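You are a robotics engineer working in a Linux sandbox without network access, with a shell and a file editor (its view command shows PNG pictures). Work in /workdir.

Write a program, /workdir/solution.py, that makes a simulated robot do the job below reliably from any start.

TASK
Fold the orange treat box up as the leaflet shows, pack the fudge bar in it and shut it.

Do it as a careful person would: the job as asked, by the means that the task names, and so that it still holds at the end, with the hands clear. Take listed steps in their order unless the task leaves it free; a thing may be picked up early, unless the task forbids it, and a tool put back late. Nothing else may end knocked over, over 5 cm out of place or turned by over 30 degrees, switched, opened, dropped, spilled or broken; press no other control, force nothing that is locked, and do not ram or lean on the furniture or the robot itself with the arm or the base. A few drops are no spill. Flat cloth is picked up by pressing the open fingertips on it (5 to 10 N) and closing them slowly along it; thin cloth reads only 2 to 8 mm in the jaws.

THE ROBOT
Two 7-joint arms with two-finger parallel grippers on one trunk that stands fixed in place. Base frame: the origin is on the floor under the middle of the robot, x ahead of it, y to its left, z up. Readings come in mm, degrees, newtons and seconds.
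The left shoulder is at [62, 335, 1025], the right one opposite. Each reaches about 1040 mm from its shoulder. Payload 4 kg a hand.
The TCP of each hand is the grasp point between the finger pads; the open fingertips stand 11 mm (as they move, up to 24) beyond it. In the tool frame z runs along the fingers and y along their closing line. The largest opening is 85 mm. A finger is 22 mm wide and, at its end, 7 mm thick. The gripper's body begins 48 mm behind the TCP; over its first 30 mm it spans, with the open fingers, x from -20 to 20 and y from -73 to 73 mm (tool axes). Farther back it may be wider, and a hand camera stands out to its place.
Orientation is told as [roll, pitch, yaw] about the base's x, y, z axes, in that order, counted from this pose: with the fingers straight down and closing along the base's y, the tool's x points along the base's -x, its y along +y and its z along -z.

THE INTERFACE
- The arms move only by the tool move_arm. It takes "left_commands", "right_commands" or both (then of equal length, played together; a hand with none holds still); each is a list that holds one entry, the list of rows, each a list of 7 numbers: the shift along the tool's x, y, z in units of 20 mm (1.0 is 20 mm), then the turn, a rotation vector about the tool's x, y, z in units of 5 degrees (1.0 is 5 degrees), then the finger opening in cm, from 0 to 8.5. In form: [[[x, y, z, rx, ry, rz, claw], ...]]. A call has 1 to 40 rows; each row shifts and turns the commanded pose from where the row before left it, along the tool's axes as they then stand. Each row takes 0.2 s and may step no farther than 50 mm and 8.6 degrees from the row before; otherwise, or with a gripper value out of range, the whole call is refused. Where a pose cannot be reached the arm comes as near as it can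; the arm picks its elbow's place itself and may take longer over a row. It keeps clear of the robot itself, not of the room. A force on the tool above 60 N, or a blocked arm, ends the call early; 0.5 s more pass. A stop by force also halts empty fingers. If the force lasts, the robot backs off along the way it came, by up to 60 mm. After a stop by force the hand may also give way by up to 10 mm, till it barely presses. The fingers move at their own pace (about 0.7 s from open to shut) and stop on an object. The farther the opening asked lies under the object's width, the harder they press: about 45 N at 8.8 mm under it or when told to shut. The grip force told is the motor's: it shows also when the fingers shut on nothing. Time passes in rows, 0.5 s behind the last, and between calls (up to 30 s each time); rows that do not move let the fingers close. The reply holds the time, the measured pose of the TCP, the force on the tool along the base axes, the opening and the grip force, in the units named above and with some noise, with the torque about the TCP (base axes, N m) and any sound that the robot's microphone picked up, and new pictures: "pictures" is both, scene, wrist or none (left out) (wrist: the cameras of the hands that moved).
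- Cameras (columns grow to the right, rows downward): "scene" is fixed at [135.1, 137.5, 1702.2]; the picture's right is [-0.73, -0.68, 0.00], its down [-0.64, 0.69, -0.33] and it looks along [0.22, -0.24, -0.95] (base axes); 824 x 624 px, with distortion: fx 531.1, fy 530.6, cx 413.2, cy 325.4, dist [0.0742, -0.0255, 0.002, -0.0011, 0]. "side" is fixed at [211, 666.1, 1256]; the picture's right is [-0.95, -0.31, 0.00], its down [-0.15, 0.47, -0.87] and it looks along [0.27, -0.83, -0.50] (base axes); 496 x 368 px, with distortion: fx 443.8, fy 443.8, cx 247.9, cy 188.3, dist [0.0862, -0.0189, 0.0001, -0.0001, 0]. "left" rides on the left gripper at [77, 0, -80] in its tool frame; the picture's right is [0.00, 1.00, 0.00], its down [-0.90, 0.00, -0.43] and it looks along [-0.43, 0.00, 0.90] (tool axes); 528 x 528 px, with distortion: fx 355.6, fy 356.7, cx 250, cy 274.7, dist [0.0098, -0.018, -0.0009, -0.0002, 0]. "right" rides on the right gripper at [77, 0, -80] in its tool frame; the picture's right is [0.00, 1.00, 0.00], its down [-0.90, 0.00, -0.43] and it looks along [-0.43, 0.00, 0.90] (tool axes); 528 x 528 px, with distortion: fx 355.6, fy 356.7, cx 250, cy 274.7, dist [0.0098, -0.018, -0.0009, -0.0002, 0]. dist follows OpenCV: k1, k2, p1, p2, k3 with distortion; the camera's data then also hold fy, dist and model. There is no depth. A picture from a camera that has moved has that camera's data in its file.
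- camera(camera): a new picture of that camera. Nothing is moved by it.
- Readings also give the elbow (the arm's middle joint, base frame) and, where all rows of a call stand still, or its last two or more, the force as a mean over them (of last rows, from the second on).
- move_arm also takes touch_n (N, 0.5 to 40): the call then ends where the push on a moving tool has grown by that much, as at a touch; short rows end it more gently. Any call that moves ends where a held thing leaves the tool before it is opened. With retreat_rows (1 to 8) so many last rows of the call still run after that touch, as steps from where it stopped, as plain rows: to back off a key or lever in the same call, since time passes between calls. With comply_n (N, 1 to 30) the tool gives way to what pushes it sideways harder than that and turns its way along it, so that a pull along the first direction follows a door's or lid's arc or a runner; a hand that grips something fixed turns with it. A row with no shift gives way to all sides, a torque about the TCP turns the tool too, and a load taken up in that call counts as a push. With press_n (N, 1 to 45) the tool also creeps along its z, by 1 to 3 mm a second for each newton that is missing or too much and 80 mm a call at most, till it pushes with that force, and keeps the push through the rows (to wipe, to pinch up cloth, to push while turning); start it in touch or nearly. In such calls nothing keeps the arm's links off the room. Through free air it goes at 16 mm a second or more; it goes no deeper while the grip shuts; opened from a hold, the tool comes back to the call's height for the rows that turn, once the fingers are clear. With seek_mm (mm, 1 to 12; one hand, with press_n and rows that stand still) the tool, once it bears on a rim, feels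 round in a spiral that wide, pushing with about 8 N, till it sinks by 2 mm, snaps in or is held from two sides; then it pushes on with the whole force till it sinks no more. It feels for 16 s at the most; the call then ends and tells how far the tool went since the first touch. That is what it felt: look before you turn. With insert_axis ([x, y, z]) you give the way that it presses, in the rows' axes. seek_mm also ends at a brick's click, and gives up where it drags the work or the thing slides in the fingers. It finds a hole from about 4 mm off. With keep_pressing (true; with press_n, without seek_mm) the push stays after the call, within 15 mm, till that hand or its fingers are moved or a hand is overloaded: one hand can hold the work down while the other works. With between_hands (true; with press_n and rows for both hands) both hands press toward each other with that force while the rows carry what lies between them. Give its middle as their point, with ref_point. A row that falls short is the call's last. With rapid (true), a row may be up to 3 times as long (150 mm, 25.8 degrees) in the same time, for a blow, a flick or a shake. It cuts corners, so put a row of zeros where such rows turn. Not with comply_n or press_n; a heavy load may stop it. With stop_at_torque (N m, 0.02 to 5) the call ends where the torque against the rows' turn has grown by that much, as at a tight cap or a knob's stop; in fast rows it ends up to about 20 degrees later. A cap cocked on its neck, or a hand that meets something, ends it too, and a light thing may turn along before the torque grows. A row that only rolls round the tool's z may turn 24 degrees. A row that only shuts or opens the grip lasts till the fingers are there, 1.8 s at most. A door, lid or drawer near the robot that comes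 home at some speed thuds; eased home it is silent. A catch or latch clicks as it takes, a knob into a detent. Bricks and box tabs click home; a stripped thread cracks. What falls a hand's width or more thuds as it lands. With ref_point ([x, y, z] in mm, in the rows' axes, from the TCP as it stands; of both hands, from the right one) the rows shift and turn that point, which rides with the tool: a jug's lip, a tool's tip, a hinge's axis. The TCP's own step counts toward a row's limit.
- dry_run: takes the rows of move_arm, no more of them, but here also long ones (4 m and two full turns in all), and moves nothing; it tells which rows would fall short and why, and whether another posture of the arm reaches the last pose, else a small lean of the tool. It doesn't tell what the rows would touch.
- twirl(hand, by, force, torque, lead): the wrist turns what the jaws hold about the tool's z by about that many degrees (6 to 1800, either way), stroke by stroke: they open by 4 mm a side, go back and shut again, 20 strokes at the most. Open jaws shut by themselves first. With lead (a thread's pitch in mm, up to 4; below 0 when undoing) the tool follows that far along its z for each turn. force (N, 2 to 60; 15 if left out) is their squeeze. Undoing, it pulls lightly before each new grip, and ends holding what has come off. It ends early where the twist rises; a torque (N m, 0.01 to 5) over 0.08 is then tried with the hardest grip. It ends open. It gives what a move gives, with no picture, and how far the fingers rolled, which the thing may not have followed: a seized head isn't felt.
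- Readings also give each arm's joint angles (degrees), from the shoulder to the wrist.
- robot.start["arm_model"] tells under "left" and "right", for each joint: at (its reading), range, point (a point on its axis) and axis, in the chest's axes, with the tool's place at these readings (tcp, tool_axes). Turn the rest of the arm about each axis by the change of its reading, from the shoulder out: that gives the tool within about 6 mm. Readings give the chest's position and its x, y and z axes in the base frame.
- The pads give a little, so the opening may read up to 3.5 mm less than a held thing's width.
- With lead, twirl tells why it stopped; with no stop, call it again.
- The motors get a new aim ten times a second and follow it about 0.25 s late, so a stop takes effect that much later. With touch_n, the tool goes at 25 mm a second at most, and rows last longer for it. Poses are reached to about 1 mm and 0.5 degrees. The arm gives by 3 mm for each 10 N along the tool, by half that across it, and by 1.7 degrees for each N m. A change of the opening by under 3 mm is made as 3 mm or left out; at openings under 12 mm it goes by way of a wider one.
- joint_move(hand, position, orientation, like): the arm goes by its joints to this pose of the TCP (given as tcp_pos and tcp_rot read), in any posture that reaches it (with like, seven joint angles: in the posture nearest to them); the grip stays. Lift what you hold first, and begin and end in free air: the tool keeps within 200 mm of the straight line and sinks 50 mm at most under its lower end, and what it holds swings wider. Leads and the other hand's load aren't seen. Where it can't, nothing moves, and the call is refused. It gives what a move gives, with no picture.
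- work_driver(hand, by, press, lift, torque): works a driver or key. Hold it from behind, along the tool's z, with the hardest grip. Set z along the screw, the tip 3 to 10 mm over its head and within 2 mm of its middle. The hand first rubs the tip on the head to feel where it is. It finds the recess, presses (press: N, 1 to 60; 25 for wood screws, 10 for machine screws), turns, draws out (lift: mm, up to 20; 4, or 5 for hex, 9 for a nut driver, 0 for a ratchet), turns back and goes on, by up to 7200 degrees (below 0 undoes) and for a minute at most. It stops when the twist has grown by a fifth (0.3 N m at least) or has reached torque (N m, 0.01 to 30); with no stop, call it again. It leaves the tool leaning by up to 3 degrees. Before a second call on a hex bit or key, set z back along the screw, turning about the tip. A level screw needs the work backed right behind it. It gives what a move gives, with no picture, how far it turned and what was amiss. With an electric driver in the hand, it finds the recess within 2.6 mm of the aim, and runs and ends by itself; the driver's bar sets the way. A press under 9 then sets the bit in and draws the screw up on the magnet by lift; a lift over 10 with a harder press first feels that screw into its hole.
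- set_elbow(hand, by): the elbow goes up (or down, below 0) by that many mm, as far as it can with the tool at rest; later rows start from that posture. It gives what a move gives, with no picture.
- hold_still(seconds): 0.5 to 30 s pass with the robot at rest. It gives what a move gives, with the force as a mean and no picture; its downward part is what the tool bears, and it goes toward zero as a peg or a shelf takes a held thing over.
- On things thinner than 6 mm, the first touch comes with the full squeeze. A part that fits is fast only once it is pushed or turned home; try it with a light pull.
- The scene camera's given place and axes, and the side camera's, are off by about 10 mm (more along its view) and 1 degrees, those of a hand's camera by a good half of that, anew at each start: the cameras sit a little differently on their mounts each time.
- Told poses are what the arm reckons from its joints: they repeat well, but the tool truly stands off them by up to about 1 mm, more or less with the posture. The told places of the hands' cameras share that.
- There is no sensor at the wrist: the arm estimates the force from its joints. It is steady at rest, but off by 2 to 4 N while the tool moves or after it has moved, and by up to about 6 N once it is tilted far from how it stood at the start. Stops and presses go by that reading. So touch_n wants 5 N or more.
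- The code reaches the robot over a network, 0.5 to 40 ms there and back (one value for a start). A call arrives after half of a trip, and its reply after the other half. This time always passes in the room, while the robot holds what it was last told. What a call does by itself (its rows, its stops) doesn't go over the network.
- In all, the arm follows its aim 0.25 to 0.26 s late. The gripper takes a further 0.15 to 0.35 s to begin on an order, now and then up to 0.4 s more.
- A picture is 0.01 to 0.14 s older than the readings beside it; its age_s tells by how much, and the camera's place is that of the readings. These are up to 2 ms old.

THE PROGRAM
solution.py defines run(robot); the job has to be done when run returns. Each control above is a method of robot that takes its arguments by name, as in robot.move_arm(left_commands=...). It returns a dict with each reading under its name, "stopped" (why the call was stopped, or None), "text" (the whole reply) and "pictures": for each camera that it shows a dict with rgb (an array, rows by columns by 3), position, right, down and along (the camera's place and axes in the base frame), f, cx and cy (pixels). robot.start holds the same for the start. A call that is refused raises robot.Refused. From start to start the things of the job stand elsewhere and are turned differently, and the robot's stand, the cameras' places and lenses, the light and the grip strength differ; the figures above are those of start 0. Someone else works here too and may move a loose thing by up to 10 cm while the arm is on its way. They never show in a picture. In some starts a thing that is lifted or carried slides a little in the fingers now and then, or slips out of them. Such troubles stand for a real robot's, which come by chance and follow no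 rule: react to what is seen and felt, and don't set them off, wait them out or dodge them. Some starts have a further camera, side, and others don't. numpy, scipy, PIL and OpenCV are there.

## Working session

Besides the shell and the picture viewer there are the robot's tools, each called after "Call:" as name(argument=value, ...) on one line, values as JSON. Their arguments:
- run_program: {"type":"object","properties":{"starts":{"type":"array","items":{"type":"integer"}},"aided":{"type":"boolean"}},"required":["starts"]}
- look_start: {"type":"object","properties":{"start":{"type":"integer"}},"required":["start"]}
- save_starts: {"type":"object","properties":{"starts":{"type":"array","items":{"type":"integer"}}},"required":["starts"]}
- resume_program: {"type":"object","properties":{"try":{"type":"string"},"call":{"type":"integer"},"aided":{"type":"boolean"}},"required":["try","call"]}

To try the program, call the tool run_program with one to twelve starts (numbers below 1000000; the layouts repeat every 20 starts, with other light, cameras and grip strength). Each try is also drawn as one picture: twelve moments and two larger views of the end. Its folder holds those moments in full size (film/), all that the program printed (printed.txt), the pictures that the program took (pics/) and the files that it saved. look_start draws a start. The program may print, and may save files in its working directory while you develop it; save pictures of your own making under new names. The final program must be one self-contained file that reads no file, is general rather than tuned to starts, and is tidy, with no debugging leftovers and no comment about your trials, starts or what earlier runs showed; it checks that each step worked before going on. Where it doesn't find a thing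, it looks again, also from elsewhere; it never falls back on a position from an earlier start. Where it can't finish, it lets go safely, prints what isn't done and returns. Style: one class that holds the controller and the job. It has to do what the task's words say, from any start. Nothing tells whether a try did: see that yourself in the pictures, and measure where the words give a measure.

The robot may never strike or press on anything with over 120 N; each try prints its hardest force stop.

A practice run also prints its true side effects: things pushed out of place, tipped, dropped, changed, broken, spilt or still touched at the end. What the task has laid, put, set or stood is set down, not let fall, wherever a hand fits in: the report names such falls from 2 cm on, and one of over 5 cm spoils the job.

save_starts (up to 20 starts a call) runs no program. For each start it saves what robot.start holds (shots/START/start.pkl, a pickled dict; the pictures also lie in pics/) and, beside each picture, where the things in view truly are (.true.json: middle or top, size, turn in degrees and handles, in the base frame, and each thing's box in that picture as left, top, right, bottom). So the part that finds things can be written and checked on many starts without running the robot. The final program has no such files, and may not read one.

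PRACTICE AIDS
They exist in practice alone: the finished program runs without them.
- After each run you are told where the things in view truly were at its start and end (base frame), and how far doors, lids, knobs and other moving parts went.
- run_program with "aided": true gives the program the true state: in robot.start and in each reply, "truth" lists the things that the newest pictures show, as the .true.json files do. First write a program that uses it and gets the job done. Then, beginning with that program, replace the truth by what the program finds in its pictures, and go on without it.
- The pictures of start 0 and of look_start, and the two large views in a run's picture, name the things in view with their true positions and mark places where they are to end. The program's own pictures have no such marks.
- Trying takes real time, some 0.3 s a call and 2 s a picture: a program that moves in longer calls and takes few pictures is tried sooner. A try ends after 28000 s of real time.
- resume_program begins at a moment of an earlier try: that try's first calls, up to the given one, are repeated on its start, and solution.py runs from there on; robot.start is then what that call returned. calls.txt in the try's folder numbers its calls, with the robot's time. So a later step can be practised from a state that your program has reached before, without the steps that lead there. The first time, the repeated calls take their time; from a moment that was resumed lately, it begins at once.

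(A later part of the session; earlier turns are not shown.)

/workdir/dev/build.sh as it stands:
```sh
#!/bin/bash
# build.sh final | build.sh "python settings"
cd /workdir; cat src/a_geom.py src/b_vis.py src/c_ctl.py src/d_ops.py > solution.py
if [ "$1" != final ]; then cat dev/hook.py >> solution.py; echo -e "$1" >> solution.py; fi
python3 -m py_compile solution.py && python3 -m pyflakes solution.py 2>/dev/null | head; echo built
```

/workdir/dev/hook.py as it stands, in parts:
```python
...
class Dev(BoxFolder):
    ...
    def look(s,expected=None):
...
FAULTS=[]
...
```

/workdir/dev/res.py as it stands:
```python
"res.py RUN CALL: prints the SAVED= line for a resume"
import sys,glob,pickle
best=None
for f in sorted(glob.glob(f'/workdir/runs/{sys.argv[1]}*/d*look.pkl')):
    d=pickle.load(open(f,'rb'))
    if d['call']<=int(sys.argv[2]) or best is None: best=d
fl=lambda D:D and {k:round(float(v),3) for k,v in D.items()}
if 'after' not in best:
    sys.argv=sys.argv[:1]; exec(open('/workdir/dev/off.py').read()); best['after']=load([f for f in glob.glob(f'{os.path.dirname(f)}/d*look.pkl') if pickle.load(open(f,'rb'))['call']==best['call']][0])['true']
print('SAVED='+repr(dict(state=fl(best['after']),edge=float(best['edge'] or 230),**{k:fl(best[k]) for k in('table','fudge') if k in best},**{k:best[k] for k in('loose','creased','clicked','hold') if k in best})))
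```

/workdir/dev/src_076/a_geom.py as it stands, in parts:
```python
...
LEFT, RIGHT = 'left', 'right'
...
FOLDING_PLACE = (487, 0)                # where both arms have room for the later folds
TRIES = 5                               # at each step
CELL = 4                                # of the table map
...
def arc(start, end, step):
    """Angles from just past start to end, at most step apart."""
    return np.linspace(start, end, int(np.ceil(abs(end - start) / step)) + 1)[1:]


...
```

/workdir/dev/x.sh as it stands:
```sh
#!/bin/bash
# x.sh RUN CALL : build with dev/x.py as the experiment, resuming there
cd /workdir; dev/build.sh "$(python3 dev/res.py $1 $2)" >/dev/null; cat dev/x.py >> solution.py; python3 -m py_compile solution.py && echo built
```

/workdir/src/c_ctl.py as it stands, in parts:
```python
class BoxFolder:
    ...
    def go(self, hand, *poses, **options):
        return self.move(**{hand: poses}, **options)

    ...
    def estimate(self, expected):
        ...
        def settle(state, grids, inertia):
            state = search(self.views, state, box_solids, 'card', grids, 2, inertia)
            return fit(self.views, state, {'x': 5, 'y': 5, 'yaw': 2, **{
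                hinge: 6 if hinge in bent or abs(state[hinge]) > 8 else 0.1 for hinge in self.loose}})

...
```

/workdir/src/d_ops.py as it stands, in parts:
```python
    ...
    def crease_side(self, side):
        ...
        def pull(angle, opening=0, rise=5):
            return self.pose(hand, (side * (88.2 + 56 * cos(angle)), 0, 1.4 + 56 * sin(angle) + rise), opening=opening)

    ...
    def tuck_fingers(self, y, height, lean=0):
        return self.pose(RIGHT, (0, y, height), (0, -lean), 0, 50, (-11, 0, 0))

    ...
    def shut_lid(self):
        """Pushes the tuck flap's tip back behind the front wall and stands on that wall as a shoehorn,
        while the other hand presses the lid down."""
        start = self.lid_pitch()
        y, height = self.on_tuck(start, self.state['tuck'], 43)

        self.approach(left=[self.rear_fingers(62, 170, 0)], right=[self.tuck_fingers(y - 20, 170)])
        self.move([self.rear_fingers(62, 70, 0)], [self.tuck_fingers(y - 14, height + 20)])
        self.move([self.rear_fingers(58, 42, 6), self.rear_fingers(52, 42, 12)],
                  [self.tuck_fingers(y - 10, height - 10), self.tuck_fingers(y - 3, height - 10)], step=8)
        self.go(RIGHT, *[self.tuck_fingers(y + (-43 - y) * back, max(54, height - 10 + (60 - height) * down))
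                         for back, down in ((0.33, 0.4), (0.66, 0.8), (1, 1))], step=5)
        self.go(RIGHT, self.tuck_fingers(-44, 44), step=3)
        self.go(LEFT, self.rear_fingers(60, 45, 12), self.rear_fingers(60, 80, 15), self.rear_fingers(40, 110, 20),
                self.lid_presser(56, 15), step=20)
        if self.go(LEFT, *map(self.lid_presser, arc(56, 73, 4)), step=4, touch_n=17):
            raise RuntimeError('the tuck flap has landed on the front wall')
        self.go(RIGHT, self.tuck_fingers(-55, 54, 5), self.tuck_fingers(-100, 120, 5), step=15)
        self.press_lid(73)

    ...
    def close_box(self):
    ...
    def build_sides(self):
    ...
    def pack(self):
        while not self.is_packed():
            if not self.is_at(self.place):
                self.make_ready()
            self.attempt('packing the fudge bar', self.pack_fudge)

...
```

Call:
resume_program(try="076_start26", call=298, aided=true)

```text
start 26: the program ran to its end; ended at 1126 s after 152 calls; force stops 0; side effects: none; picture: runs/078_start26/film.png
truly, at the start (base frame, mm): orange treat box middle [465.0, -168.0, 741.0], turned 22.0 degrees; fudge bar middle [415.0, 212.0, 751.0], turned 29.0 degrees; orange treat box inside top [463.0, -164.0, 743.0], turned 22.0 degrees; orange treat box front wall middle [494.0, -239.0, 741.0], turned to 0.0 degrees (shut 90.0, open 0.0); orange treat box left front ear middle [394.0, -278.0, 741.0], turned to -0.0 degrees (shut 90.0, open 0.0); orange treat box right front ear middle [593.0, -197.0, 741.0], turned to -0.0 degrees (shut 90.0, open 0.0); orange treat box left outer wall middle [360.0, -211.0, 741.0], turned to -0.0 degrees (shut 90.0, open 0.0); orange treat box left wall top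 middle [335.0, -221.0, 741.0], turned to 0.0 degrees (shut 90.0, open 0.0); orange treat box right outer wall middle [569.0, -125.0, 741.0], turned to -0.0 degrees (shut 90.0, open 0.0); orange treat box back wall middle [436.0, -96.0, 741.0], turned to -0.0 degrees (shut 90.0, open 0.0); orange treat box left inner wall middle [309.0, -232.0, 741.0], turned to 0.0 degrees (shut 90.0, open 0.0); orange treat box right wall top middle [595.0, -114.0, 741.0], turned to 0.0 degrees (shut 90.0, open 0.0); orange treat box tuck flap middle [380.0, 40.0, 741.0], turned to -0.0 degrees (shut 90.0, open 0.0); orange treat box left back ear middle [337.0, -138.0, 741.0], turned to 0.0 degrees (shut 90.0, open 0.0); orange treat box right lid wing middle [494.0, 10.0, 741.0], turned to 0.0 degrees (shut 90.0, open 0.0); orange treat box right back ear middle [536.0, -57.0, 741.0], turned to 0.0 degrees (shut 90.0, open 0.0)
truly, at the end (base frame, mm): orange treat box middle [511.0, -4.0, 742.0], turned -85.0 degrees; fudge bar middle [498.0, -7.0, 754.0], turned -86.0 degrees; orange treat box inside top [515.0, -4.0, 743.0], turned -85.0 degrees; orange treat box tuck flap middle [478.0, -7.0, 865.0], turned to 62.0 degrees (shut 90.0, open 0.0); orange treat box left lid wing middle [510.0, 75.0, 820.0], turned to 83.9 degrees (shut 90.0, open 0.0); orange treat box right lid wing middle [524.0, -82.0, 820.0], turned to 83.6 degrees (shut 90.0, open 0.0); orange treat box lid middle [531.0, -2.0, 830.0], turned to 39.0 degrees (shut 90.0, open 0.0); orange treat box left wall top middle [503.0, 81.0, 790.0], turned to 93.2 degrees (shut 90.0, open 0.0); orange treat box right wall top middle [518.0, -89.0, 790.0], turned to 95.2 degrees (shut 90.0, open 0.0); orange treat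 box right front ear middle [489.0, -91.0, 764.0], turned to 89.4 degrees (shut 90.0, open 0.0); orange treat box left outer wall middle [503.0, 84.0, 766.0], turned to 89.4 degrees (shut 90.0, open 0.0); orange treat box left front ear middle [474.0, 78.0, 764.0], turned to 89.4 degrees (shut 90.0, open 0.0); orange treat box right outer wall middle [519.0, -92.0, 766.0], turned to 89.4 degrees (shut 90.0, open 0.0); orange treat box left inner wall middle [503.0, 77.0, 766.0], turned to 86.0 degrees (shut 90.0, open 0.0); orange treat box right inner wall middle [518.0, -85.0, 766.0], turned to 84.0 degrees (shut 90.0, open 0.0); orange treat box left back ear middle [533.0, 83.0, 765.0], turned to 89.4 degrees (shut 90.0, open 0.0)
truly, parts that move: orange treat box front wall turns from 90 (shut) to 0 (open) degrees: 0 at the start, 0 to 137.3 on the way, 90.5 at the end; orange treat box left front ear turns from 90 (shut) to 0 (open) degrees: -0 at the start, -4.3 to 172 on the way, 89.4 at the end; orange treat box right front ear turns from 90 (shut) to 0 (open) degrees: -0 at the start, -4.3 to 172 on the way, 89.4 at the end; orange treat box left outer wall turns from 90 (shut) to 0 (open) degrees: -0 at the start, -0.1 to 91 on the way, 89.4 at the end; orange treat box left wall top turns from 90 (shut) to 0 (open) degrees: 0 at the start, -2.5 to 93.4 on the way, 93.2 at the end; orange treat box right outer wall turns from 90 (shut) to 0 (open) degrees: -0 at the start, -0.1 to 90.5 on the way, 89.4 at the end; orange treat box back wall turns from 90 (shut) to 0 (open) degrees: -0 at the start, -0 to 135.3 on the way, 90.1 at the end; orange treat box left inner wall turns from 90 (shut) to 0 (open) degrees: 0 at the start, 0 to 111.2 on the way, 86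 at the end
While folding the wings in: INJECTED fold_wings:26.
While folding the wings in: INJECTED fold_wings:27.
While shutting the lid: INJECTED shut_lid:10.
While shutting the lid: INJECTED shut_lid:12.
Not done: folding the wings in and what follows it (it has not worked in 5 tries).
```

```bash
cd /workdir && dev/L . "" 170 | head -90
```

```text
/workdir/runs/078_start26
. 1 withdraw:8 L R | lfe=89 lbe=89 lO=89 lT=89 lI=90 rfe=89 rO=89 rT=92 rI=87 
LOOK 5 t770 [finding the box and the fudge bar] TRUE 490 -3 -90 t0 F=90 B=90 lfe=89 lbe=89 lO=89 lT=89 lI=90 rfe=89 rbe=90 rO=89 rT=92 rI=87 ERR [ 0.2 -0.3 -0.4] q0.94
. 7 fold_wings:22 L R | rbe=89 
. 11 fold_wings:24 L w3/35 R w3/35 | 
. 12 fold_wings:26 L w3/34 R w3/35 | lw=94 rw=95 
PRINT While folding the wings in: INJECTED fold_wings:26.
. 13 let_go:9 L | box[-2 3 1] -3 t0 F=89 B=90 lw=46 rw=93 
. 14 let_go:9 R | box[-14 21 1] -13 t0 rw=50 
. 15 withdraw:8 L R | box[-14 21 1] -13 t0 
LOOK 19 t802 [folding the wings in] TRUE 511 11 -103 t0 lw=46 rw=50 ERR [ 0.3 -0.9 -0.6] q0.98
. 23 drag_tray:11 L w3/35 | 
. 24 drag_tray:13 L w3/35 | box[15 -22 2] 14 t0 
LOOK 30 t828 [sliding the box] TRUE 486 1 -90 t0 ERR [ 0. -0.5 -0.1] q0.96
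. 36 fold_wings:24 L w3/35 R w3/34 | lw=43 
. 37 fold_wings:26 L w3/34 R w3/34 | lw=95 rw=94 
. 38 fold_wings:27 L w3/34 R F[-1 -3 3] w3/34 | lid=43 
PRINT While folding the wings in: INJECTED fold_wings:27.
. 39 let_go:9 L | box[-1 3 2] -1 t0 lw=86 
. 40 let_go:9 R | box[-2 3 1] -2 t0 lid=22 lw=53 rw=54 
. 41 withdraw:8 L R | box[-2 3 1] -2 t0 
LOOK 45 t863 [folding the wings in] TRUE 489 2 -92 t0 lid=22 lw=53 rw=54 ERR [-0.6 -0.4 -0.7] q0.97
. 51 fold_wings:24 L w3/35 R w3/35 | 
. 52 fold_wings:26 L w3/34 R w3/35 | lw=94 rw=95 
. 53 fold_wings:27 L w3/34 R w3/35 | lid=43 
. 54 leave:1 R | rw=86 
. 58 leave:1 L | lw=86 
. 60 fold_wings:32 R | lid=86 lw=88 
. 61 fold_wings:33 R | lid=60 
LOOK 66 t910 [folding the wings in] TRUE 487 2 -93 t0 lid=60 lw=88 rw=88 ERR [-1.2 0.1 0.1] q0.95
. 72 crease_tuck:6 L e[1 1 6] F[-1 -3 10] w51/2 R | lid=88 tk=3 
. 73 crease_tuck:8 l e[0 4 6] F[-1 1 8] w51/2 R e[0 -5 4] F[3 -9 11] w51/4 | box[-1 5 1] -0 t0 tk=50 
. 75 crease_tuck:10 L e[0 3 7] F[0 3 8] w51/2 R | box[-1 4 1] -0 t0 lid=80 tk=23 
. 75 crease_tuck:10 l e[0 3 7] F[0 3 8] w51/2 R | box[-1 4 1] -0 t0 
. 76 crease_tuck:11 L | lid=66 
LOOK 81 t952 [creasing the tuck flap] TRUE 487 4 -93 t0 lid=66 tk=23 ERR [-0.6 -0.6 -0.2] q0.95
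. 88 shut_lid:10 R e[-1 -2 -1] F[-3 -4 0] | lid=56 tk=106 
PRINT While shutting the lid: INJECTED shut_lid:10.
. 89 let_go:9 R | lid=30 tk=55 lw=76 rw=61 
. 90 let_go:9 L | box[1 -3 1] 0 t0 rw=55 
. 91 withdraw:8 L R | box[1 -3 1] 0 t0 
LOOK 95 t993 [shutting the lid] TRUE 484 3 -93 t0 lid=30 tk=55 lw=75 rw=55 ERR [ 0.2 -0.5 -0.3] rw+12 q0.98
. 101 fold_wings:24 L e[-3 1 1] w3/35 R w3/34 | box[-0 5 1] -3 t0 lw=63 rw=58 
. 102 fold_wings:26 L e[-1 3 5] F[-1 4 4] w3/35 R e[-1 -1 3] F[4 -6 6] w4/35 | box[-2 2 2] -4 t0 lid=28 tk=29 lw=98 rw=90 
. 103 fold_wings:27 L e[0 0 2] w3/35 R e[0 1 2] F[-1 -1 5] w3/35 | box[-0 4 2] -2 t0 lid=42 tk=24 rw=93 
. 104 leave:1 R | box[-1 6 1] -1 t0 tk=31 lw=94 rw=85 
. 105 leave:2 R | box[-1 6 1] 0 t0 
. 106 fold_wings:29 R | box[-1 6 1] 0 t0 
. 107 fold_wings:30 R | box[-1 6 1] 0 t0 
. 108 leave:1 L | box[1 7 1] 0 t0 tk=42 lw=84 
. 109 leave:2 L | box[1 7 1] 0 t0 
. 110 fold_wings:32 R | box[1 8 1] 0 t0 lid=71 tk=64 lw=88 rw=88 
. 111 fold_wings:33 R | box[1 8 1] 1 t0 tk=54 
. 112 withdraw:8 L R | box[1 8 1] 1 t0 
LOOK 116 t1040 [folding the wings in] TRUE 492 1 -92 t0 lid=71 lw=88 rw=88 ERR [ 0.3 -0.5 -0.7] q0.98
. 122 shut_lid:8 L R | box[-0 -3 1] -0 t0 
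. 123 shut_lid:10 R | lid=56 tk=111 
. 124 shut_lid:12 R e[0 1 6] F[1 -4 11] w51/3 | 
PRINT While shutting the lid: INJECTED shut_lid:12.
. 125 let_go:9 R | box[-1 -3 1] -0 t0 lid=29 tk=57 lw=56 rw=55 
. 126 let_go:9 L | box[-1 -3 1] -0 t0 
. 127 withdraw:8 L R | box[-1 -3 1] -0 t0 
LOOK 131 t1081 [shutting the lid] TRUE 490 2 -93 t0 lid=31 lw=55 rw=55 ERR [ 0.3 -0.4 0.1] lw+20 rw+19 q0.96
. 137 fold_wings:24 L e[-3 1 0] w3/34 R e[2 1 1] w3/35 | box[-0 7 2] -0 t0 tk=70 lT=93 lw=60 rw=61 
. 138 fold_wings:26 L e[-7 3 8] F[-15 2 9] w6/38 R e[8 5 8] F[17 0 13] w6/38 | box[-0 6 1] -0 t0 lid=23 tk=79 lw=81 rw=79 
. 139 fold_wings:27 L e[-7 2 8] F[-16 -2 12] w6/37 R e[7 3 8] F[19 0 14] w6/38 | box[-0 6 1] -0 t0 lid=37 lI=87 rT=95 
. 140 leave:1 l e[1 2 7] F[0 1 10] w4/35 R | box[3 17 4] 7 t2 lw=87 rI=84 
. 141 leave:2 l e[1 2 7] F[0 0 10] w4/35 R | box[3 17 5] 8 t2 rw=82 
. 142 fold_wings:29 l e[0 1 5] F[-1 -1 7] w4/35 R | box[4 19 6] 9 t3 
. 143 fold_wings:30 l e[0 1 5] F[-1 -1 7] w4/36 R | box[4 19 6] 9 t3 
. 144 leave:1 L | box[4 21 2] 8 t0 tk=62 lw=84 
. 145 leave:2 L | box[4 21 2] 8 t0 
. 146 fold_wings:32 R | box[4 21 2] 8 t0 
. 147 fold_wings:33 R | box[4 21 2] 8 t0 
. 148 withdraw:8 L R | box[4 21 2] 8 t0 
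LOOK 152 t1126 [folding the wings in] TRUE 511 -4 -85 t0 lid=39 tk=62 lw=84 rT=95 rI=84 rw=84 ERR [-0.1 -0.6 -0.2] q0.96
PRINT Not done: folding the wings in and what follows it (it has not worked in 5 tries).
END folding the wings in 152 calls
```

```bash
cd /workdir && python3 - <<'EOF'
p='src/d_ops.py'; s=open(p).read()
def rep(a,b):
    global s
    assert s.count(a)==1,(s.count(a),a)
    s=s.replace(a,b)
rep('''        if self.go(LEFT, *map(self.lid_presser, arc(56, 73, 4)), step=4, touch_n=17):
            raise RuntimeError('the tuck flap has landed on the front wall')
        self.go(RIGHT, self.tuck_fingers(-55, 54, 5), self.tuck_fingers(-100, 120, 5), step=15)
''','''        caught = self.go(LEFT, *map(self.lid_presser, arc(56, 73, 4)), step=4, touch_n=17)
        self.go(RIGHT, self.tuck_fingers(-55, 54, 5), self.tuck_fingers(-100, 120, 5), step=15)
        if caught:
            raise RuntimeError('the tuck flap has landed on the front wall')
''')
open(p,'w').write(s)
EOF
sed -i 's/^TRIES = 5 /TRIES = 6 /' src/a_geom.py
for f in crease_side roll_side lock_side; do dev/tags $f; done | cut -c1-70; dev/L "LOOK.*(curling|creasing the (left|right)|locking)" 076_start26 70
```

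```text
16: self.approach(**{other: [self.floor_holder(-side, 130)], hand: [fi
17: self.move(**{other: [self.floor_holder(-side, 15)], hand: [finger(
18: self.move(**{other: [self.floor_holder(-side, -9)], hand: [finger(
19: self.go(hand, finger(x - 5, max(1, height - 28)), finger(165, 10, 
20: self.go(hand, *[pull(0)] * 6, *map(pull, arc(0, 90, 9)), step=10)
22:     self.go(hand, *[pull(90, opening)] * 4)
25: self.go(hand, bend(90, 0, opening), *[bend(90, 0)] * 8, step=4)
29: self.go(hand, *[bend(a, (90 - a) * 0.36) for a in arc(90, 12, 8)],
30: self.go(hand, bend(20, 12), bend(28, 0), *[bend(28, 0, 30)] * 3, b
31: self.go(other, self.floor_holder(-side, 15), self.floor_holder(-si
19:     self.approach(**{other: [self.wall_presser(-side, 130)], hand:
20:     self.go(other, self.wall_presser(-side, 60))
21:     self.go(other, self.wall_presser(-side, 45), step=4)
24:     self.approach(**{other: [clamp(start, 90)], hand: [finger(200,
25:     self.go(other, clamp(start, 8))
26:     self.go(other, clamp(start, -3), step=4)
27:     self.go(other, *[clamp(a, -4.5) for a in arc(start, 92, 7) for
30:         self.go(other, clamp(92, rise))
35: self.go(hand, finger(185, 30))
36: self.go(hand, finger(150, 26), finger(130, 28), *map(outer, arc(40
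37: self.go(hand, outer(90, 0), finger(89.6, 28, lean=0), step=6, turn
38: self.go(hand, *[finger(89.6, height, opening, 0)
10:     self.approach(**{hand: [fingers(130, 38)]})
11:     self.go(hand, fingers(62, 38))
12:     self.go(hand, fingers(22, 38), step=5, touch_n=12)
13:     self.go(hand, *[np.r_[self.aim[hand][:6], 14]] * 3)
19: self.go(hand, *[fingers(22, pinch)] * 5)
22: self.go(hand, fingers(1, pinch), step=2, touch_n=40)
23: self.go(hand, fingers(8, pinch), *[fingers(8, 25)] * 4, fingers(75
26: self.go(hand, fingers(58), fingers(39), step=3)
28:     self.go(hand, fingers(31), step=2)
31: self.move(**{h: [np.r_[aim[:2], aim[2] + rise, aim[3:]] for rise i
/workdir/runs/076_start26
LOOK 164 t446 [curling the right wall] TRUE 490 0 -90 t0 rI=47 ERR [ 0
LOOK 182 t497 [creasing the right wall] TRUE 490 -0 -90 t0 rO=29 rT=45
LOOK 197 t534 [curling the left wall] TRUE 490 -1 -90 t0 lI=46 ERR [ 0
LOOK 215 t587 [creasing the left wall] TRUE 491 -1 -90 t0 lO=29 lT=40 
LOOK 239 t644 [locking the right wall] TRUE 490 -2 -90 t0 F=88 B=87 rb
LOOK 259 t707 [locking the left wall] TRUE 491 -2 -90 t0 lfe=89 lbe=89
```

```bash
cd /workdir && cat > dev/x.py <<'EOF'
LIVE=True
FAULTS[:]=['crease_side:25','roll_side:38','lock_side:31','roll_side:36','lock_side:19']
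def work(s):
    s.look({})
    s.build_sides(); s.pack(); s.close_box()
Dev.work=work
_go=Dev.go; once=[1]
def go(s,hand,*poses,**k):
    if k.get('touch_n')==17 and once:
        once.pop(); _go(s,hand,*poses[:2],**k); return True
    return _go(s,hand,*poses,**k)
Dev.go=go
EOF
dev/x.sh 076_start26 164
```

```text
built
```

Call:
resume_program(try="076_start26", call=164, aided=true)

```text
start 26: the program ran to its end; ended at 1284 s after 328 calls; force stops 1, the hardest at 60 N; side effects: none; picture: runs/079_start26/film.png
truly, at the start (base frame, mm): orange treat box middle [465.0, -168.0, 741.0], turned 22.0 degrees; fudge bar middle [415.0, 212.0, 751.0], turned 29.0 degrees; orange treat box inside top [463.0, -164.0, 743.0], turned 22.0 degrees; orange treat box front wall middle [494.0, -239.0, 741.0], turned to 0.0 degrees (shut 90.0, open 0.0); orange treat box left front ear middle [394.0, -278.0, 741.0], turned to -0.0 degrees (shut 90.0, open 0.0); orange treat box right front ear middle [593.0, -197.0, 741.0], turned to -0.0 degrees (shut 90.0, open 0.0); orange treat box left outer wall middle [360.0, -211.0, 741.0], turned to -0.0 degrees (shut 90.0, open 0.0); orange treat box left wall top middle [335.0, -221.0, 741.0], turned to 0.0 degrees (shut 90.0, open 0.0); orange treat box right outer wall middle [569.0, -125.0, 741.0], turned to -0.0 degrees (shut 90.0, open 0.0); orange treat box back wall middle [436.0, -96.0, 741.0], turned to -0.0 degrees (shut 90.0, open 0.0); orange treat box left inner wall middle [309.0, -232.0, 741.0], turned to 0.0 degrees (shut 90.0, open 0.0); orange treat box right wall top middle [595.0, -114.0, 741.0], turned to 0.0 degrees (shut 90.0, open 0.0); orange treat box tuck flap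 middle [380.0, 40.0, 741.0], turned to -0.0 degrees (shut 90.0, open 0.0); orange treat box left back ear middle [337.0, -138.0, 741.0], turned to 0.0 degrees (shut 90.0, open 0.0); orange treat box right lid wing middle [494.0, 10.0, 741.0], turned to 0.0 degrees (shut 90.0, open 0.0); orange treat box right back ear middle [536.0, -57.0, 741.0], turned to 0.0 degrees (shut 90.0, open 0.0)
truly, at the end (base frame, mm): orange treat box middle [483.0, 15.0, 741.0], turned -90.0 degrees; fudge bar middle [473.0, 14.0, 754.0], turned -89.0 degrees; orange treat box inside top [487.0, 15.0, 743.0], turned -90.0 degrees; orange treat box back wall middle [535.0, 16.0, 766.0], turned to 91.1 degrees (shut 90.0, open 0.0); orange treat box lid middle [483.0, 15.0, 788.0], turned to 91.5 degrees (shut 90.0, open 0.0); orange treat box left wall top middle [482.0, 101.0, 791.0], turned to 89.4 degrees (shut 90.0, open 0.0); orange treat box left back ear middle [512.0, 101.0, 764.0], turned to 89.4 degrees (shut 90.0, open 0.0); orange treat box left lid wing middle [483.0, 93.0, 771.0], turned to 88.6 degrees (shut 90.0, open 0.0); orange treat box left inner wall middle [482.0, 97.0, 767.0], turned to 89.8 degrees (shut 90.0, open 0.0); orange treat box right wall top middle [483.0, -70.0, 791.0], turned to 86.7 degrees (shut 90.0, open 0.0); orange treat box left outer wall middle [482.0, 104.0, 766.0], turned to 89.4 degrees (shut 90.0, open 0.0); orange treat box right back ear middle [512.0, -70.0, 764.0], turned to 89.4 degrees (shut 90.0, open 0.0); orange treat box right lid wing middle [483.0, -62.0, 771.0], turned to 88.6 degrees (shut 90.0, open 0.0); orange treat box right inner wall middle [483.0, -66.0, 767.0], turned to 92.5 degrees (shut 90.0, open 0.0);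 orange treat box left front ear middle [452.0, 100.0, 765.0], turned to 89.4 degrees (shut 90.0, open 0.0); orange treat box right outer wall middle [483.0, -73.0, 766.0], turned to 89.4 degrees (shut 90.0, open 0.0)
truly, parts that move: orange treat box front wall turns from 90 (shut) to 0 (open) degrees: 0 at the start, 0 to 137.3 on the way, 89.3 at the end; orange treat box left front ear turns from 90 (shut) to 0 (open) degrees: -0 at the start, -4.3 to 172 on the way, 89.4 at the end; orange treat box right front ear turns from 90 (shut) to 0 (open) degrees: -0 at the start, -4.3 to 172 on the way, 89.4 at the end; orange treat box left outer wall turns from 90 (shut) to 0 (open) degrees: -0 at the start, -0.1 to 90.8 on the way, 89.4 at the end; orange treat box left wall top turns from 90 (shut) to 0 (open) degrees: 0 at the start, -3.2 to 94.6 on the way, 89.4 at the end; orange treat box right outer wall turns from 90 (shut) to 0 (open) degrees: -0 at the start, -0.1 to 91.3 on the way, 89.4 at the end; orange treat box back wall turns from 90 (shut) to 0 (open) degrees: -0 at the start, -0 to 135.3 on the way, 91.1 at the end; orange treat box left inner wall turns from 90 (shut) to 0 (open) degrees: 0 at the start, -30.1 to 107.9 on the way, 89.8 at the end
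While creasing the right wall: INJECTED crease_side:25.
While locking the right wall: INJECTED roll_side:38.
While creasing the right wall: stopped in row 1 (left hand): the force on the tool passed its limit at 60 N (the readings are from after the stop); the commanded pose is now the measured one.
While locking the right wall: INJECTED lock_side:31.
While locking the left wall: INJECTED roll_side:36.
While locking the left wall: INJECTED lock_side:19.
While shutting the lid: the tuck flap has landed on the front wall.
The box is folded, packed and shut.
```

```bash
cd /workdir && dev/L "^[^.]|let_go" "" 190 | head -60
```

```text
/workdir/runs/079_start26
LOOK 5 t449 [finding the box and the fudge bar] TRUE 490 0 -90 t0 F=54 B=48 lfe=88 lbe=84 rfe=89 rbe=81 rI=47 ERR [ 0.5 -0.6 -0.1] q0.91
 fudge true [351.0, 240.0, 751.0] 29.0 t 0 err [ 1. 1.3 -0.1 1. ] 2
PRINT While creasing the right wall: INJECTED crease_side:25.
. 16 let_go:9 l e[1 2 16] F[-4 -7 28] R | rbe=81 rO=51 rT=1 rI=28 
. 17 let_go:9 L | box[1 -4 1] 1 t0 
LOOK 22 t500 [creasing the right wall] TRUE 487 -1 -89 t0 rO=50 rI=28 ERR [ 0.5 -0.4 -0.7] rT+22 rI-20 q0.92
LOOK 40 t550 [creasing the right wall] TRUE 487 -2 -90 t0 rO=29 rT=38 rI=20 ERR [ 0.6 -0.4 0.2] rT+14 rI-14 q0.92
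LOOK 55 t588 [curling the left wall] TRUE 488 -3 -90 t0 lI=46 ERR [ 0.1 -0.6 0.2] rT+14 rI-14 q0.93
LOOK 73 t636 [creasing the left wall] TRUE 488 -3 -90 t0 lO=30 lT=47 lI=19 ERR [ 0.8 -0.7 -0.1] rT+13 rI-14 q0.93
PRINT While locking the right wall: INJECTED roll_side:38.
. 87 let_go:9 L | F=81 B=82 
. 88 let_go:9 R | box[15 -8 31] 2 t20 F=73 B=73 rfe=84 rbe=84 rO=74 rT=46 rI=66 
LOOK 93 t685 [locking the right wall] TRUE 483 -2 -88 t0 F=73 B=73 rfe=84 rO=50 rI=56 ERR [-0.2 -0.3 -0.3] B-8 rI+22 q0.92
PRINT While creasing the right wall: stopped in row 1 (left hand): the force on the tool passed its limit at 60 N (the readings are from after the stop)
. 103 let_go:9 R | box[-16 4 1] -1 t0 stops so far: 1, the hardest at 60 N
. 104 let_go:9 L | box[-16 4 1] -1 t0 stops so far: 1, the hardest at 60 N
LOOK 109 t729 [creasing the right wall] TRUE 486 13 -89 t0 F=66 B=62 rfe=88 rO=59 rT=35 rI=13 ERR [ 0.3 -0.5 -0.6] rO-21 q0.93
LOOK 127 t778 [creasing the right wall] TRUE 487 12 -89 t0 rO=27 rT=48 rI=3 ERR [ 0.1 -0.4 -0.6] q0.92
PRINT While locking the right wall: INJECTED lock_side:31.
. 148 let_go:9 R | box[-1 -4 1] 1 t0 stops so far: 1, the hardest at 60 N
. 149 let_go:9 L | box[-1 -4 1] 1 t0 stops so far: 1, the hardest at 60 N
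LOOK 154 t839 [locking the right wall] TRUE 483 12 -89 t0 F=87 B=88 rbe=89 rO=89 rT=90 rI=89 ERR [ 0.8 -0.4 -0.7] q0.95
PRINT While locking the left wall: INJECTED roll_side:36.
. 163 let_go:9 L r e[0 0 8] F[1 -2 14] | stops so far: 1, the hardest at 60 N
. 164 let_go:9 R | box[-2 0 1] -0 t0 lbe=84 lO=43 stops so far: 1, the hardest at 60 N
LOOK 174 t894 [locking the left wall] TRUE 484 14 -90 t0 lO=43 lI=31 ERR [-1.2 -1.1 0. ] lid-4 lfe-14 lT-56 lI+54 q0.83
LOOK 192 t945 [creasing the left wall] TRUE 484 14 -90 t0 lO=29 lI=-1 rT=86 rI=93 ERR [-0.6 -1. 0. ] lid-5 lfe-20 q0.86
PRINT While locking the left wall: INJECTED lock_side:19.
. 204 let_go:9 R | stops so far: 1, the hardest at 60 N
. 205 let_go:9 L | lI=105 stops so far: 1, the hardest at 60 N
LOOK 210 t1003 [locking the left wall] TRUE 483 13 -90 t0 lbe=90 lO=90 lT=74 lI=105 ERR [-1. -0.8 -0.1] lid-5 lT-31 lI-18 q0.85
LOOK 226 t1043 [locking the left wall] TRUE 483 12 -90 t0 lT=89 lI=90 ERR [-0.1 -0.3 -0.4] tk+8 q0.80
LOOK 255 t1093 [packing the fudge bar] TRUE 482 12 -90 t0 ERR [-0.2 -0.2 -0.4] tk+9 q0.80
 fudge true [474.0, 11.0, 754.0] -90.0 t 0 err [ 0.7 1. -3.1 -0.7] 2
LOOK 276 t1144 [folding the wings in] TRUE 483 13 -90 t0 lid=59 lw=88 rw=88 ERR [-1.1 -0.6 0.1] q0.97
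LOOK 290 t1183 [creasing the tuck flap] TRUE 484 14 -90 t0 lid=65 tk=22 ERR [-0.6 -0.6 0.2] q0.94
PRINT While shutting the lid: the tuck flap has landed on the front wall.
. 302 let_go:9 R | stops so far: 1, the hardest at 60 N
. 303 let_go:9 L | stops so far: 1, the hardest at 60 N
LOOK 308 t1232 [shutting the lid] TRUE 484 15 -90 t0 tk=62 ERR [-0. -0.3 0.3] q0.99
LOOK 328 t1284 [shutting the lid] TRUE 483 15 -90 t0 lid=92 tk=88 ERR [-0.4 -0.4 -0.4] rw-10 q0.97
PRINT The box is folded, packed and shut.
END shutting the lid 328 calls
```

```bash
cd /workdir && awk '$1=="." && $2>=94 && $2<=104' runs/079_start26/log.txt | sed -E 's/  +/ /g' | cut -c1-200; sed -n 1,40p dev/t3.py
```

```text
. 94 crease_side:16 L R | 
. 95 crease_side:16 L R | 
. 98 crease_side:17 L R | F=69 B=65 rT=44 rI=62 
. 99 crease_side:18 L e[0 0 15] F[-6 -8 30] R e[1 0 3] F[-1 2 5] | rfe=120 rbe=116 rO=65 rT=48 rI=67 
. 100 crease_side:19 l e[0 0 15] F[-5 -8 30] R | F=66 rfe=84 rbe=62 rO=7 rT=32 rI=48 
. 101 crease_side:20 l e[1 1 16] F[-4 -7 31] R w3/34 | box[1 1 4] 0 t2 B=62 rfe=88 rbe=88 rO=86 rT=15 rI=-13 
. 102 crease_side:22 R | box[-16 4 1] -1 t0 rbe=81 rO=59 rT=34 rI=11 stops so far: 1, the hardest at 60 N stopped in row 1 (left hand): the force on the tool passed its limit at 60 N (the readings are
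. 103 let_go:9 R | box[-16 4 1] -1 t0 stops so far: 1, the hardest at 60 N
. 104 let_go:9 L | box[-16 4 1] -1 t0 stops so far: 1, the hardest at 60 N
"t3.py [-v] [-f] [-m] RUN... : chain estimate() through saved looks; -f: step failed (old pictures); -m: box moved"
import sys,time
exec(open('/workdir/dev/off.py').read())
V='-v' in sys.argv; rng=np.random.default_rng(1); n=0
for run in [a for a in sys.argv[1:] if a[0]!='-']:
  for rd in sorted(glob.glob(f'/workdir/runs/{run}*')):
    st=None; last=None
    for f in sorted(glob.glob(f'{rd}/d*_look.pkl')):
        d=load(f); s=folder(d)
        if 'true' not in d: continue
        tr=d['true']
        if st and abs(tr['back'])>3:
            s.state.update({h:st[h] for h in HINGES})
            if not d['task'].startswith(('sliding','turning')): s.state.update({k:st[k] for k in('x','y','yaw')})
        if '-m' in sys.argv:
            a=rng.uniform(0,360); r=rng.uniform(30,100); s.state['x']+=r*cos(a); s.state['y']+=r*sin(a); s.state['yaw']+=rng.uniform(-25,25)
        t=time.time(); before=dict(s.state); s.state,s.share=s.estimate(d['expected']); st=e=s.state; n+=1
        if '-f' in sys.argv:
            prev,last=last,d
            if not prev or not d['expected']: continue
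            s.state=before; s.views=prev['views']; tr=prev['true']; t=time.time(); s.state,s.share=s.estimate(d['expected']); e=s.state
        err=vec(e['x']-tr['x'],e['y']-tr['y'],wrap(e['yaw']-tr['yaw'])); hs=' '.join(f'{AB[h]}{e[h]-tr[h]:+.0f}' for h in HINGES if abs(e[h]-tr[h])>(4 if h in('front','back','lid','tuck') else 10))
        if '-m' in sys.argv: st=dict(st,**{k:tr[k] for k in['x','y','yaw']+HINGES})
        if V or hs or abs(err).max()>1.5 and st['z']==d['state']['z'] and 'finding' not in d['task'] or s.share<0.85: print(f[14:-9],d['task'][:22],f'q{s.share:.2f} {time.time()-t:.1f}s',err,hs)
print(n,'looks')
```

```bash
cd /workdir && grep -hE "crease_side:20" runs/07[1679]_start*/log.txt runs/059_start*/log.txt | sed -E 's/^\. [0-9]+ crease_side:20 //; s/[lr] e\[[^]]*\] F\[[^]]*\]//; s/\|.*//; s/ +/ /g; s/w3\/[0-9]+//' | sort | uniq -c; grep -B1 -A1 -E "crease_side:20" runs/077*/log.txt runs/079*/log.txt -h | sed -E 's/  +/ /g; s/stops so.*//' | cut -c1-170
```

```text
      1  R  
      1  R F[ 1 1 -10]  
      1  R F[ 1 3 -10]  
      1  R F[ 4 0 -11]  
      1  R F[1 0 -4]  
      1  R F[2 0 -9]  
      1  R F[2 4 -5]  
      1  R F[3 -1 -6]  
      1  R e[1 0 -2] F[ 1 2 -10]  
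      1  R e[1 0 -2] F[ 2 0 -12]  
      1  R e[1 0 -2] F[1 5 -7]  
      1  R e[1 0 -2] F[4 0 -9]  
      1  R e[1 0 -2] F[4 2 -4]  
      1  R e[2 0 -1] F[ 2 0 -11]  
      1  R e[2 0 -1] F[ 3 -1 -11]  
      1  R e[2 0 -2] F[ 3 2 -11]  
      1  R e[2 0 -2] F[ 4 2 -10]  
      1  R e[2 0 -2] F[2 2 -9]  
      1  R e[2 0 -2] F[4 4 -8]  
      1  R e[2 0 -3] F[3 2 -7]  
      1  R e[2 0 -3] F[4 2 -4]  
      1  R e[2 0 -4] F[ 2 4 -10]  
      1  R e[2 1 -2] F[1 2 -9]  
      1  R e[3 0 -2] F[ 3 2 -10]  
      1  R e[3 1 -3] F[2 4 -8]  
      1 L  
      1 L F[-1 1 -4]  
      1 L F[-1 1 -5]  
      1 L F[-1 3 -4]  
      1 L F[-2 2 -4]  
      1 L F[-3 0 -5]  
      2 L F[-3 1 -4]  
      2 L F[-3 2 -4]  
      1 L F[-3 3 -5]  
      1 L F[-3 4 -7]  
      1 L F[-4 1 -4]  
      1 L F[-4 1 -5]  
      1 L F[-4 2 -4]  
      1 L F[-4 2 -5]  
      1 L F[-4 2 -6]  
      1 L F[-4 3 -5]  
      1 L F[1 0 -5]  
      1 L e[-2 0 -1] F[-4 3 -6]  
. 12 crease_side:19 l e[0 0 16] F[-7 -9 32] R | rT=4 rI=65 
. 13 crease_side:20 l e[1 1 16] F[-6 -8 32] R e[2 0 -3] F[3 2 -7] w3/37 | rbe=89 rO=89 rT=-2 rI=4 
. 14 crease_side:22 l e[1 1 16] F[-6 -8 32] R | rbe=85 rO=82 rT=1 rI=25 
--
. 12 crease_side:19 l e[0 1 16] F[-7 -8 28] R | rO=3 rT=4 rI=65 
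. 13 crease_side:20 l e[1 1 17] F[-4 -8 29] R F[ 1 1 -10] w3/35 | rbe=89 rO=89 rT=-2 rI=3 
. 14 crease_side:22 l e[1 2 16] F[-4 -7 28] R e[0 1 2] | rbe=83 rO=82 rT=1 rI=27 
--
. 29 crease_side:19 l e[0 1 16] F[-7 -6 30] R | rO=10 rT=6 rI=54 
. 30 crease_side:20 l e[2 2 17] F[-3 -6 31] R F[2 0 -9] w3/34 | rbe=89 rO=89 rT=-2 rI=1 
. 31 crease_side:22 l e[2 2 16] F[-3 -5 28] R e[0 0 3] w14/1 | rbe=84 rO=82 rT=1 rI=26 
--
. 62 crease_side:19 L r e[-1 0 15] F[4 -8 27] | lT=4 lI=65 
. 63 crease_side:20 L F[-1 1 -5] w3/35 r e[-1 1 15] F[5 -8 29] | lbe=89 lO=89 lT=-2 lI=2 
. 64 crease_side:22 L r e[-1 1 15] F[4 -7 28] | lbe=84 lO=82 lT=0 lI=25 
--
. 100 crease_side:19 l e[0 0 15] F[-5 -8 30] R | F=66 rfe=84 rbe=62 rO=7 rT=32 rI=48 
. 101 crease_side:20 l e[1 1 16] F[-4 -7 31] R w3/34 | box[1 1 4] 0 t2 B=62 rfe=88 rbe=88 rO=86 rT=15 rI=-13 
. 102 crease_side:22 R | box[-16 4 1] -1 t0 rbe=81 rO=59 rT=34 rI=11 
--
. 116 crease_side:19 l e[0 0 15] F[-4 -7 29] R | rO=9 rT=39 rI=19 
. 117 crease_side:20 l e[2 1 16] F[-2 -6 30] R F[1 0 -4] w3/34 | box[1 1 5] 1 t2 rbe=88 rO=86 rT=16 rI=-14 
. 118 crease_side:22 l e[2 2 15] F[-2 -5 28] R w15/2 | rbe=82 rO=77 rT=32 rI=-0 
--
. 181 crease_side:19 L r e[-1 1 15] F[2 -7 29] | F=90 lfe=61 lbe=64 lO=6 lT=47 lI=30 
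. 182 crease_side:20 L e[-2 0 -1] F[-4 3 -6] w3/35 r e[-1 1 16] F[3 -5 30] | box[-2 2 4] 1 t2 F=87 lfe=89 lbe=89 lO=86 lT=20 lI=-18 rT=86 rI=93 
. 183 crease_side:22 L w14/1 r e[-2 1 15] F[2 -6 29] | lO=78 lT=37 lI=-7 
```

```bash
cd /workdir && sed -i 's/1.4 + 56 \* sin(angle) + rise), opening=opening)/1.4 + 54 * sin(angle) + rise), opening=opening)/' src/d_ops.py && sed -i "s/hinge: 6 if hinge in bent or abs(state\[hinge\]) > 8 else 0.1/hinge: 6 if hinge in bent or abs(state[hinge]) > 2.5 else 0.1/" src/c_ctl.py && diff <(cat dev/src_076/*.py) <(cat src/*.py) | grep -c '^>'
dev/build.sh ""
```

```text
34
built
```

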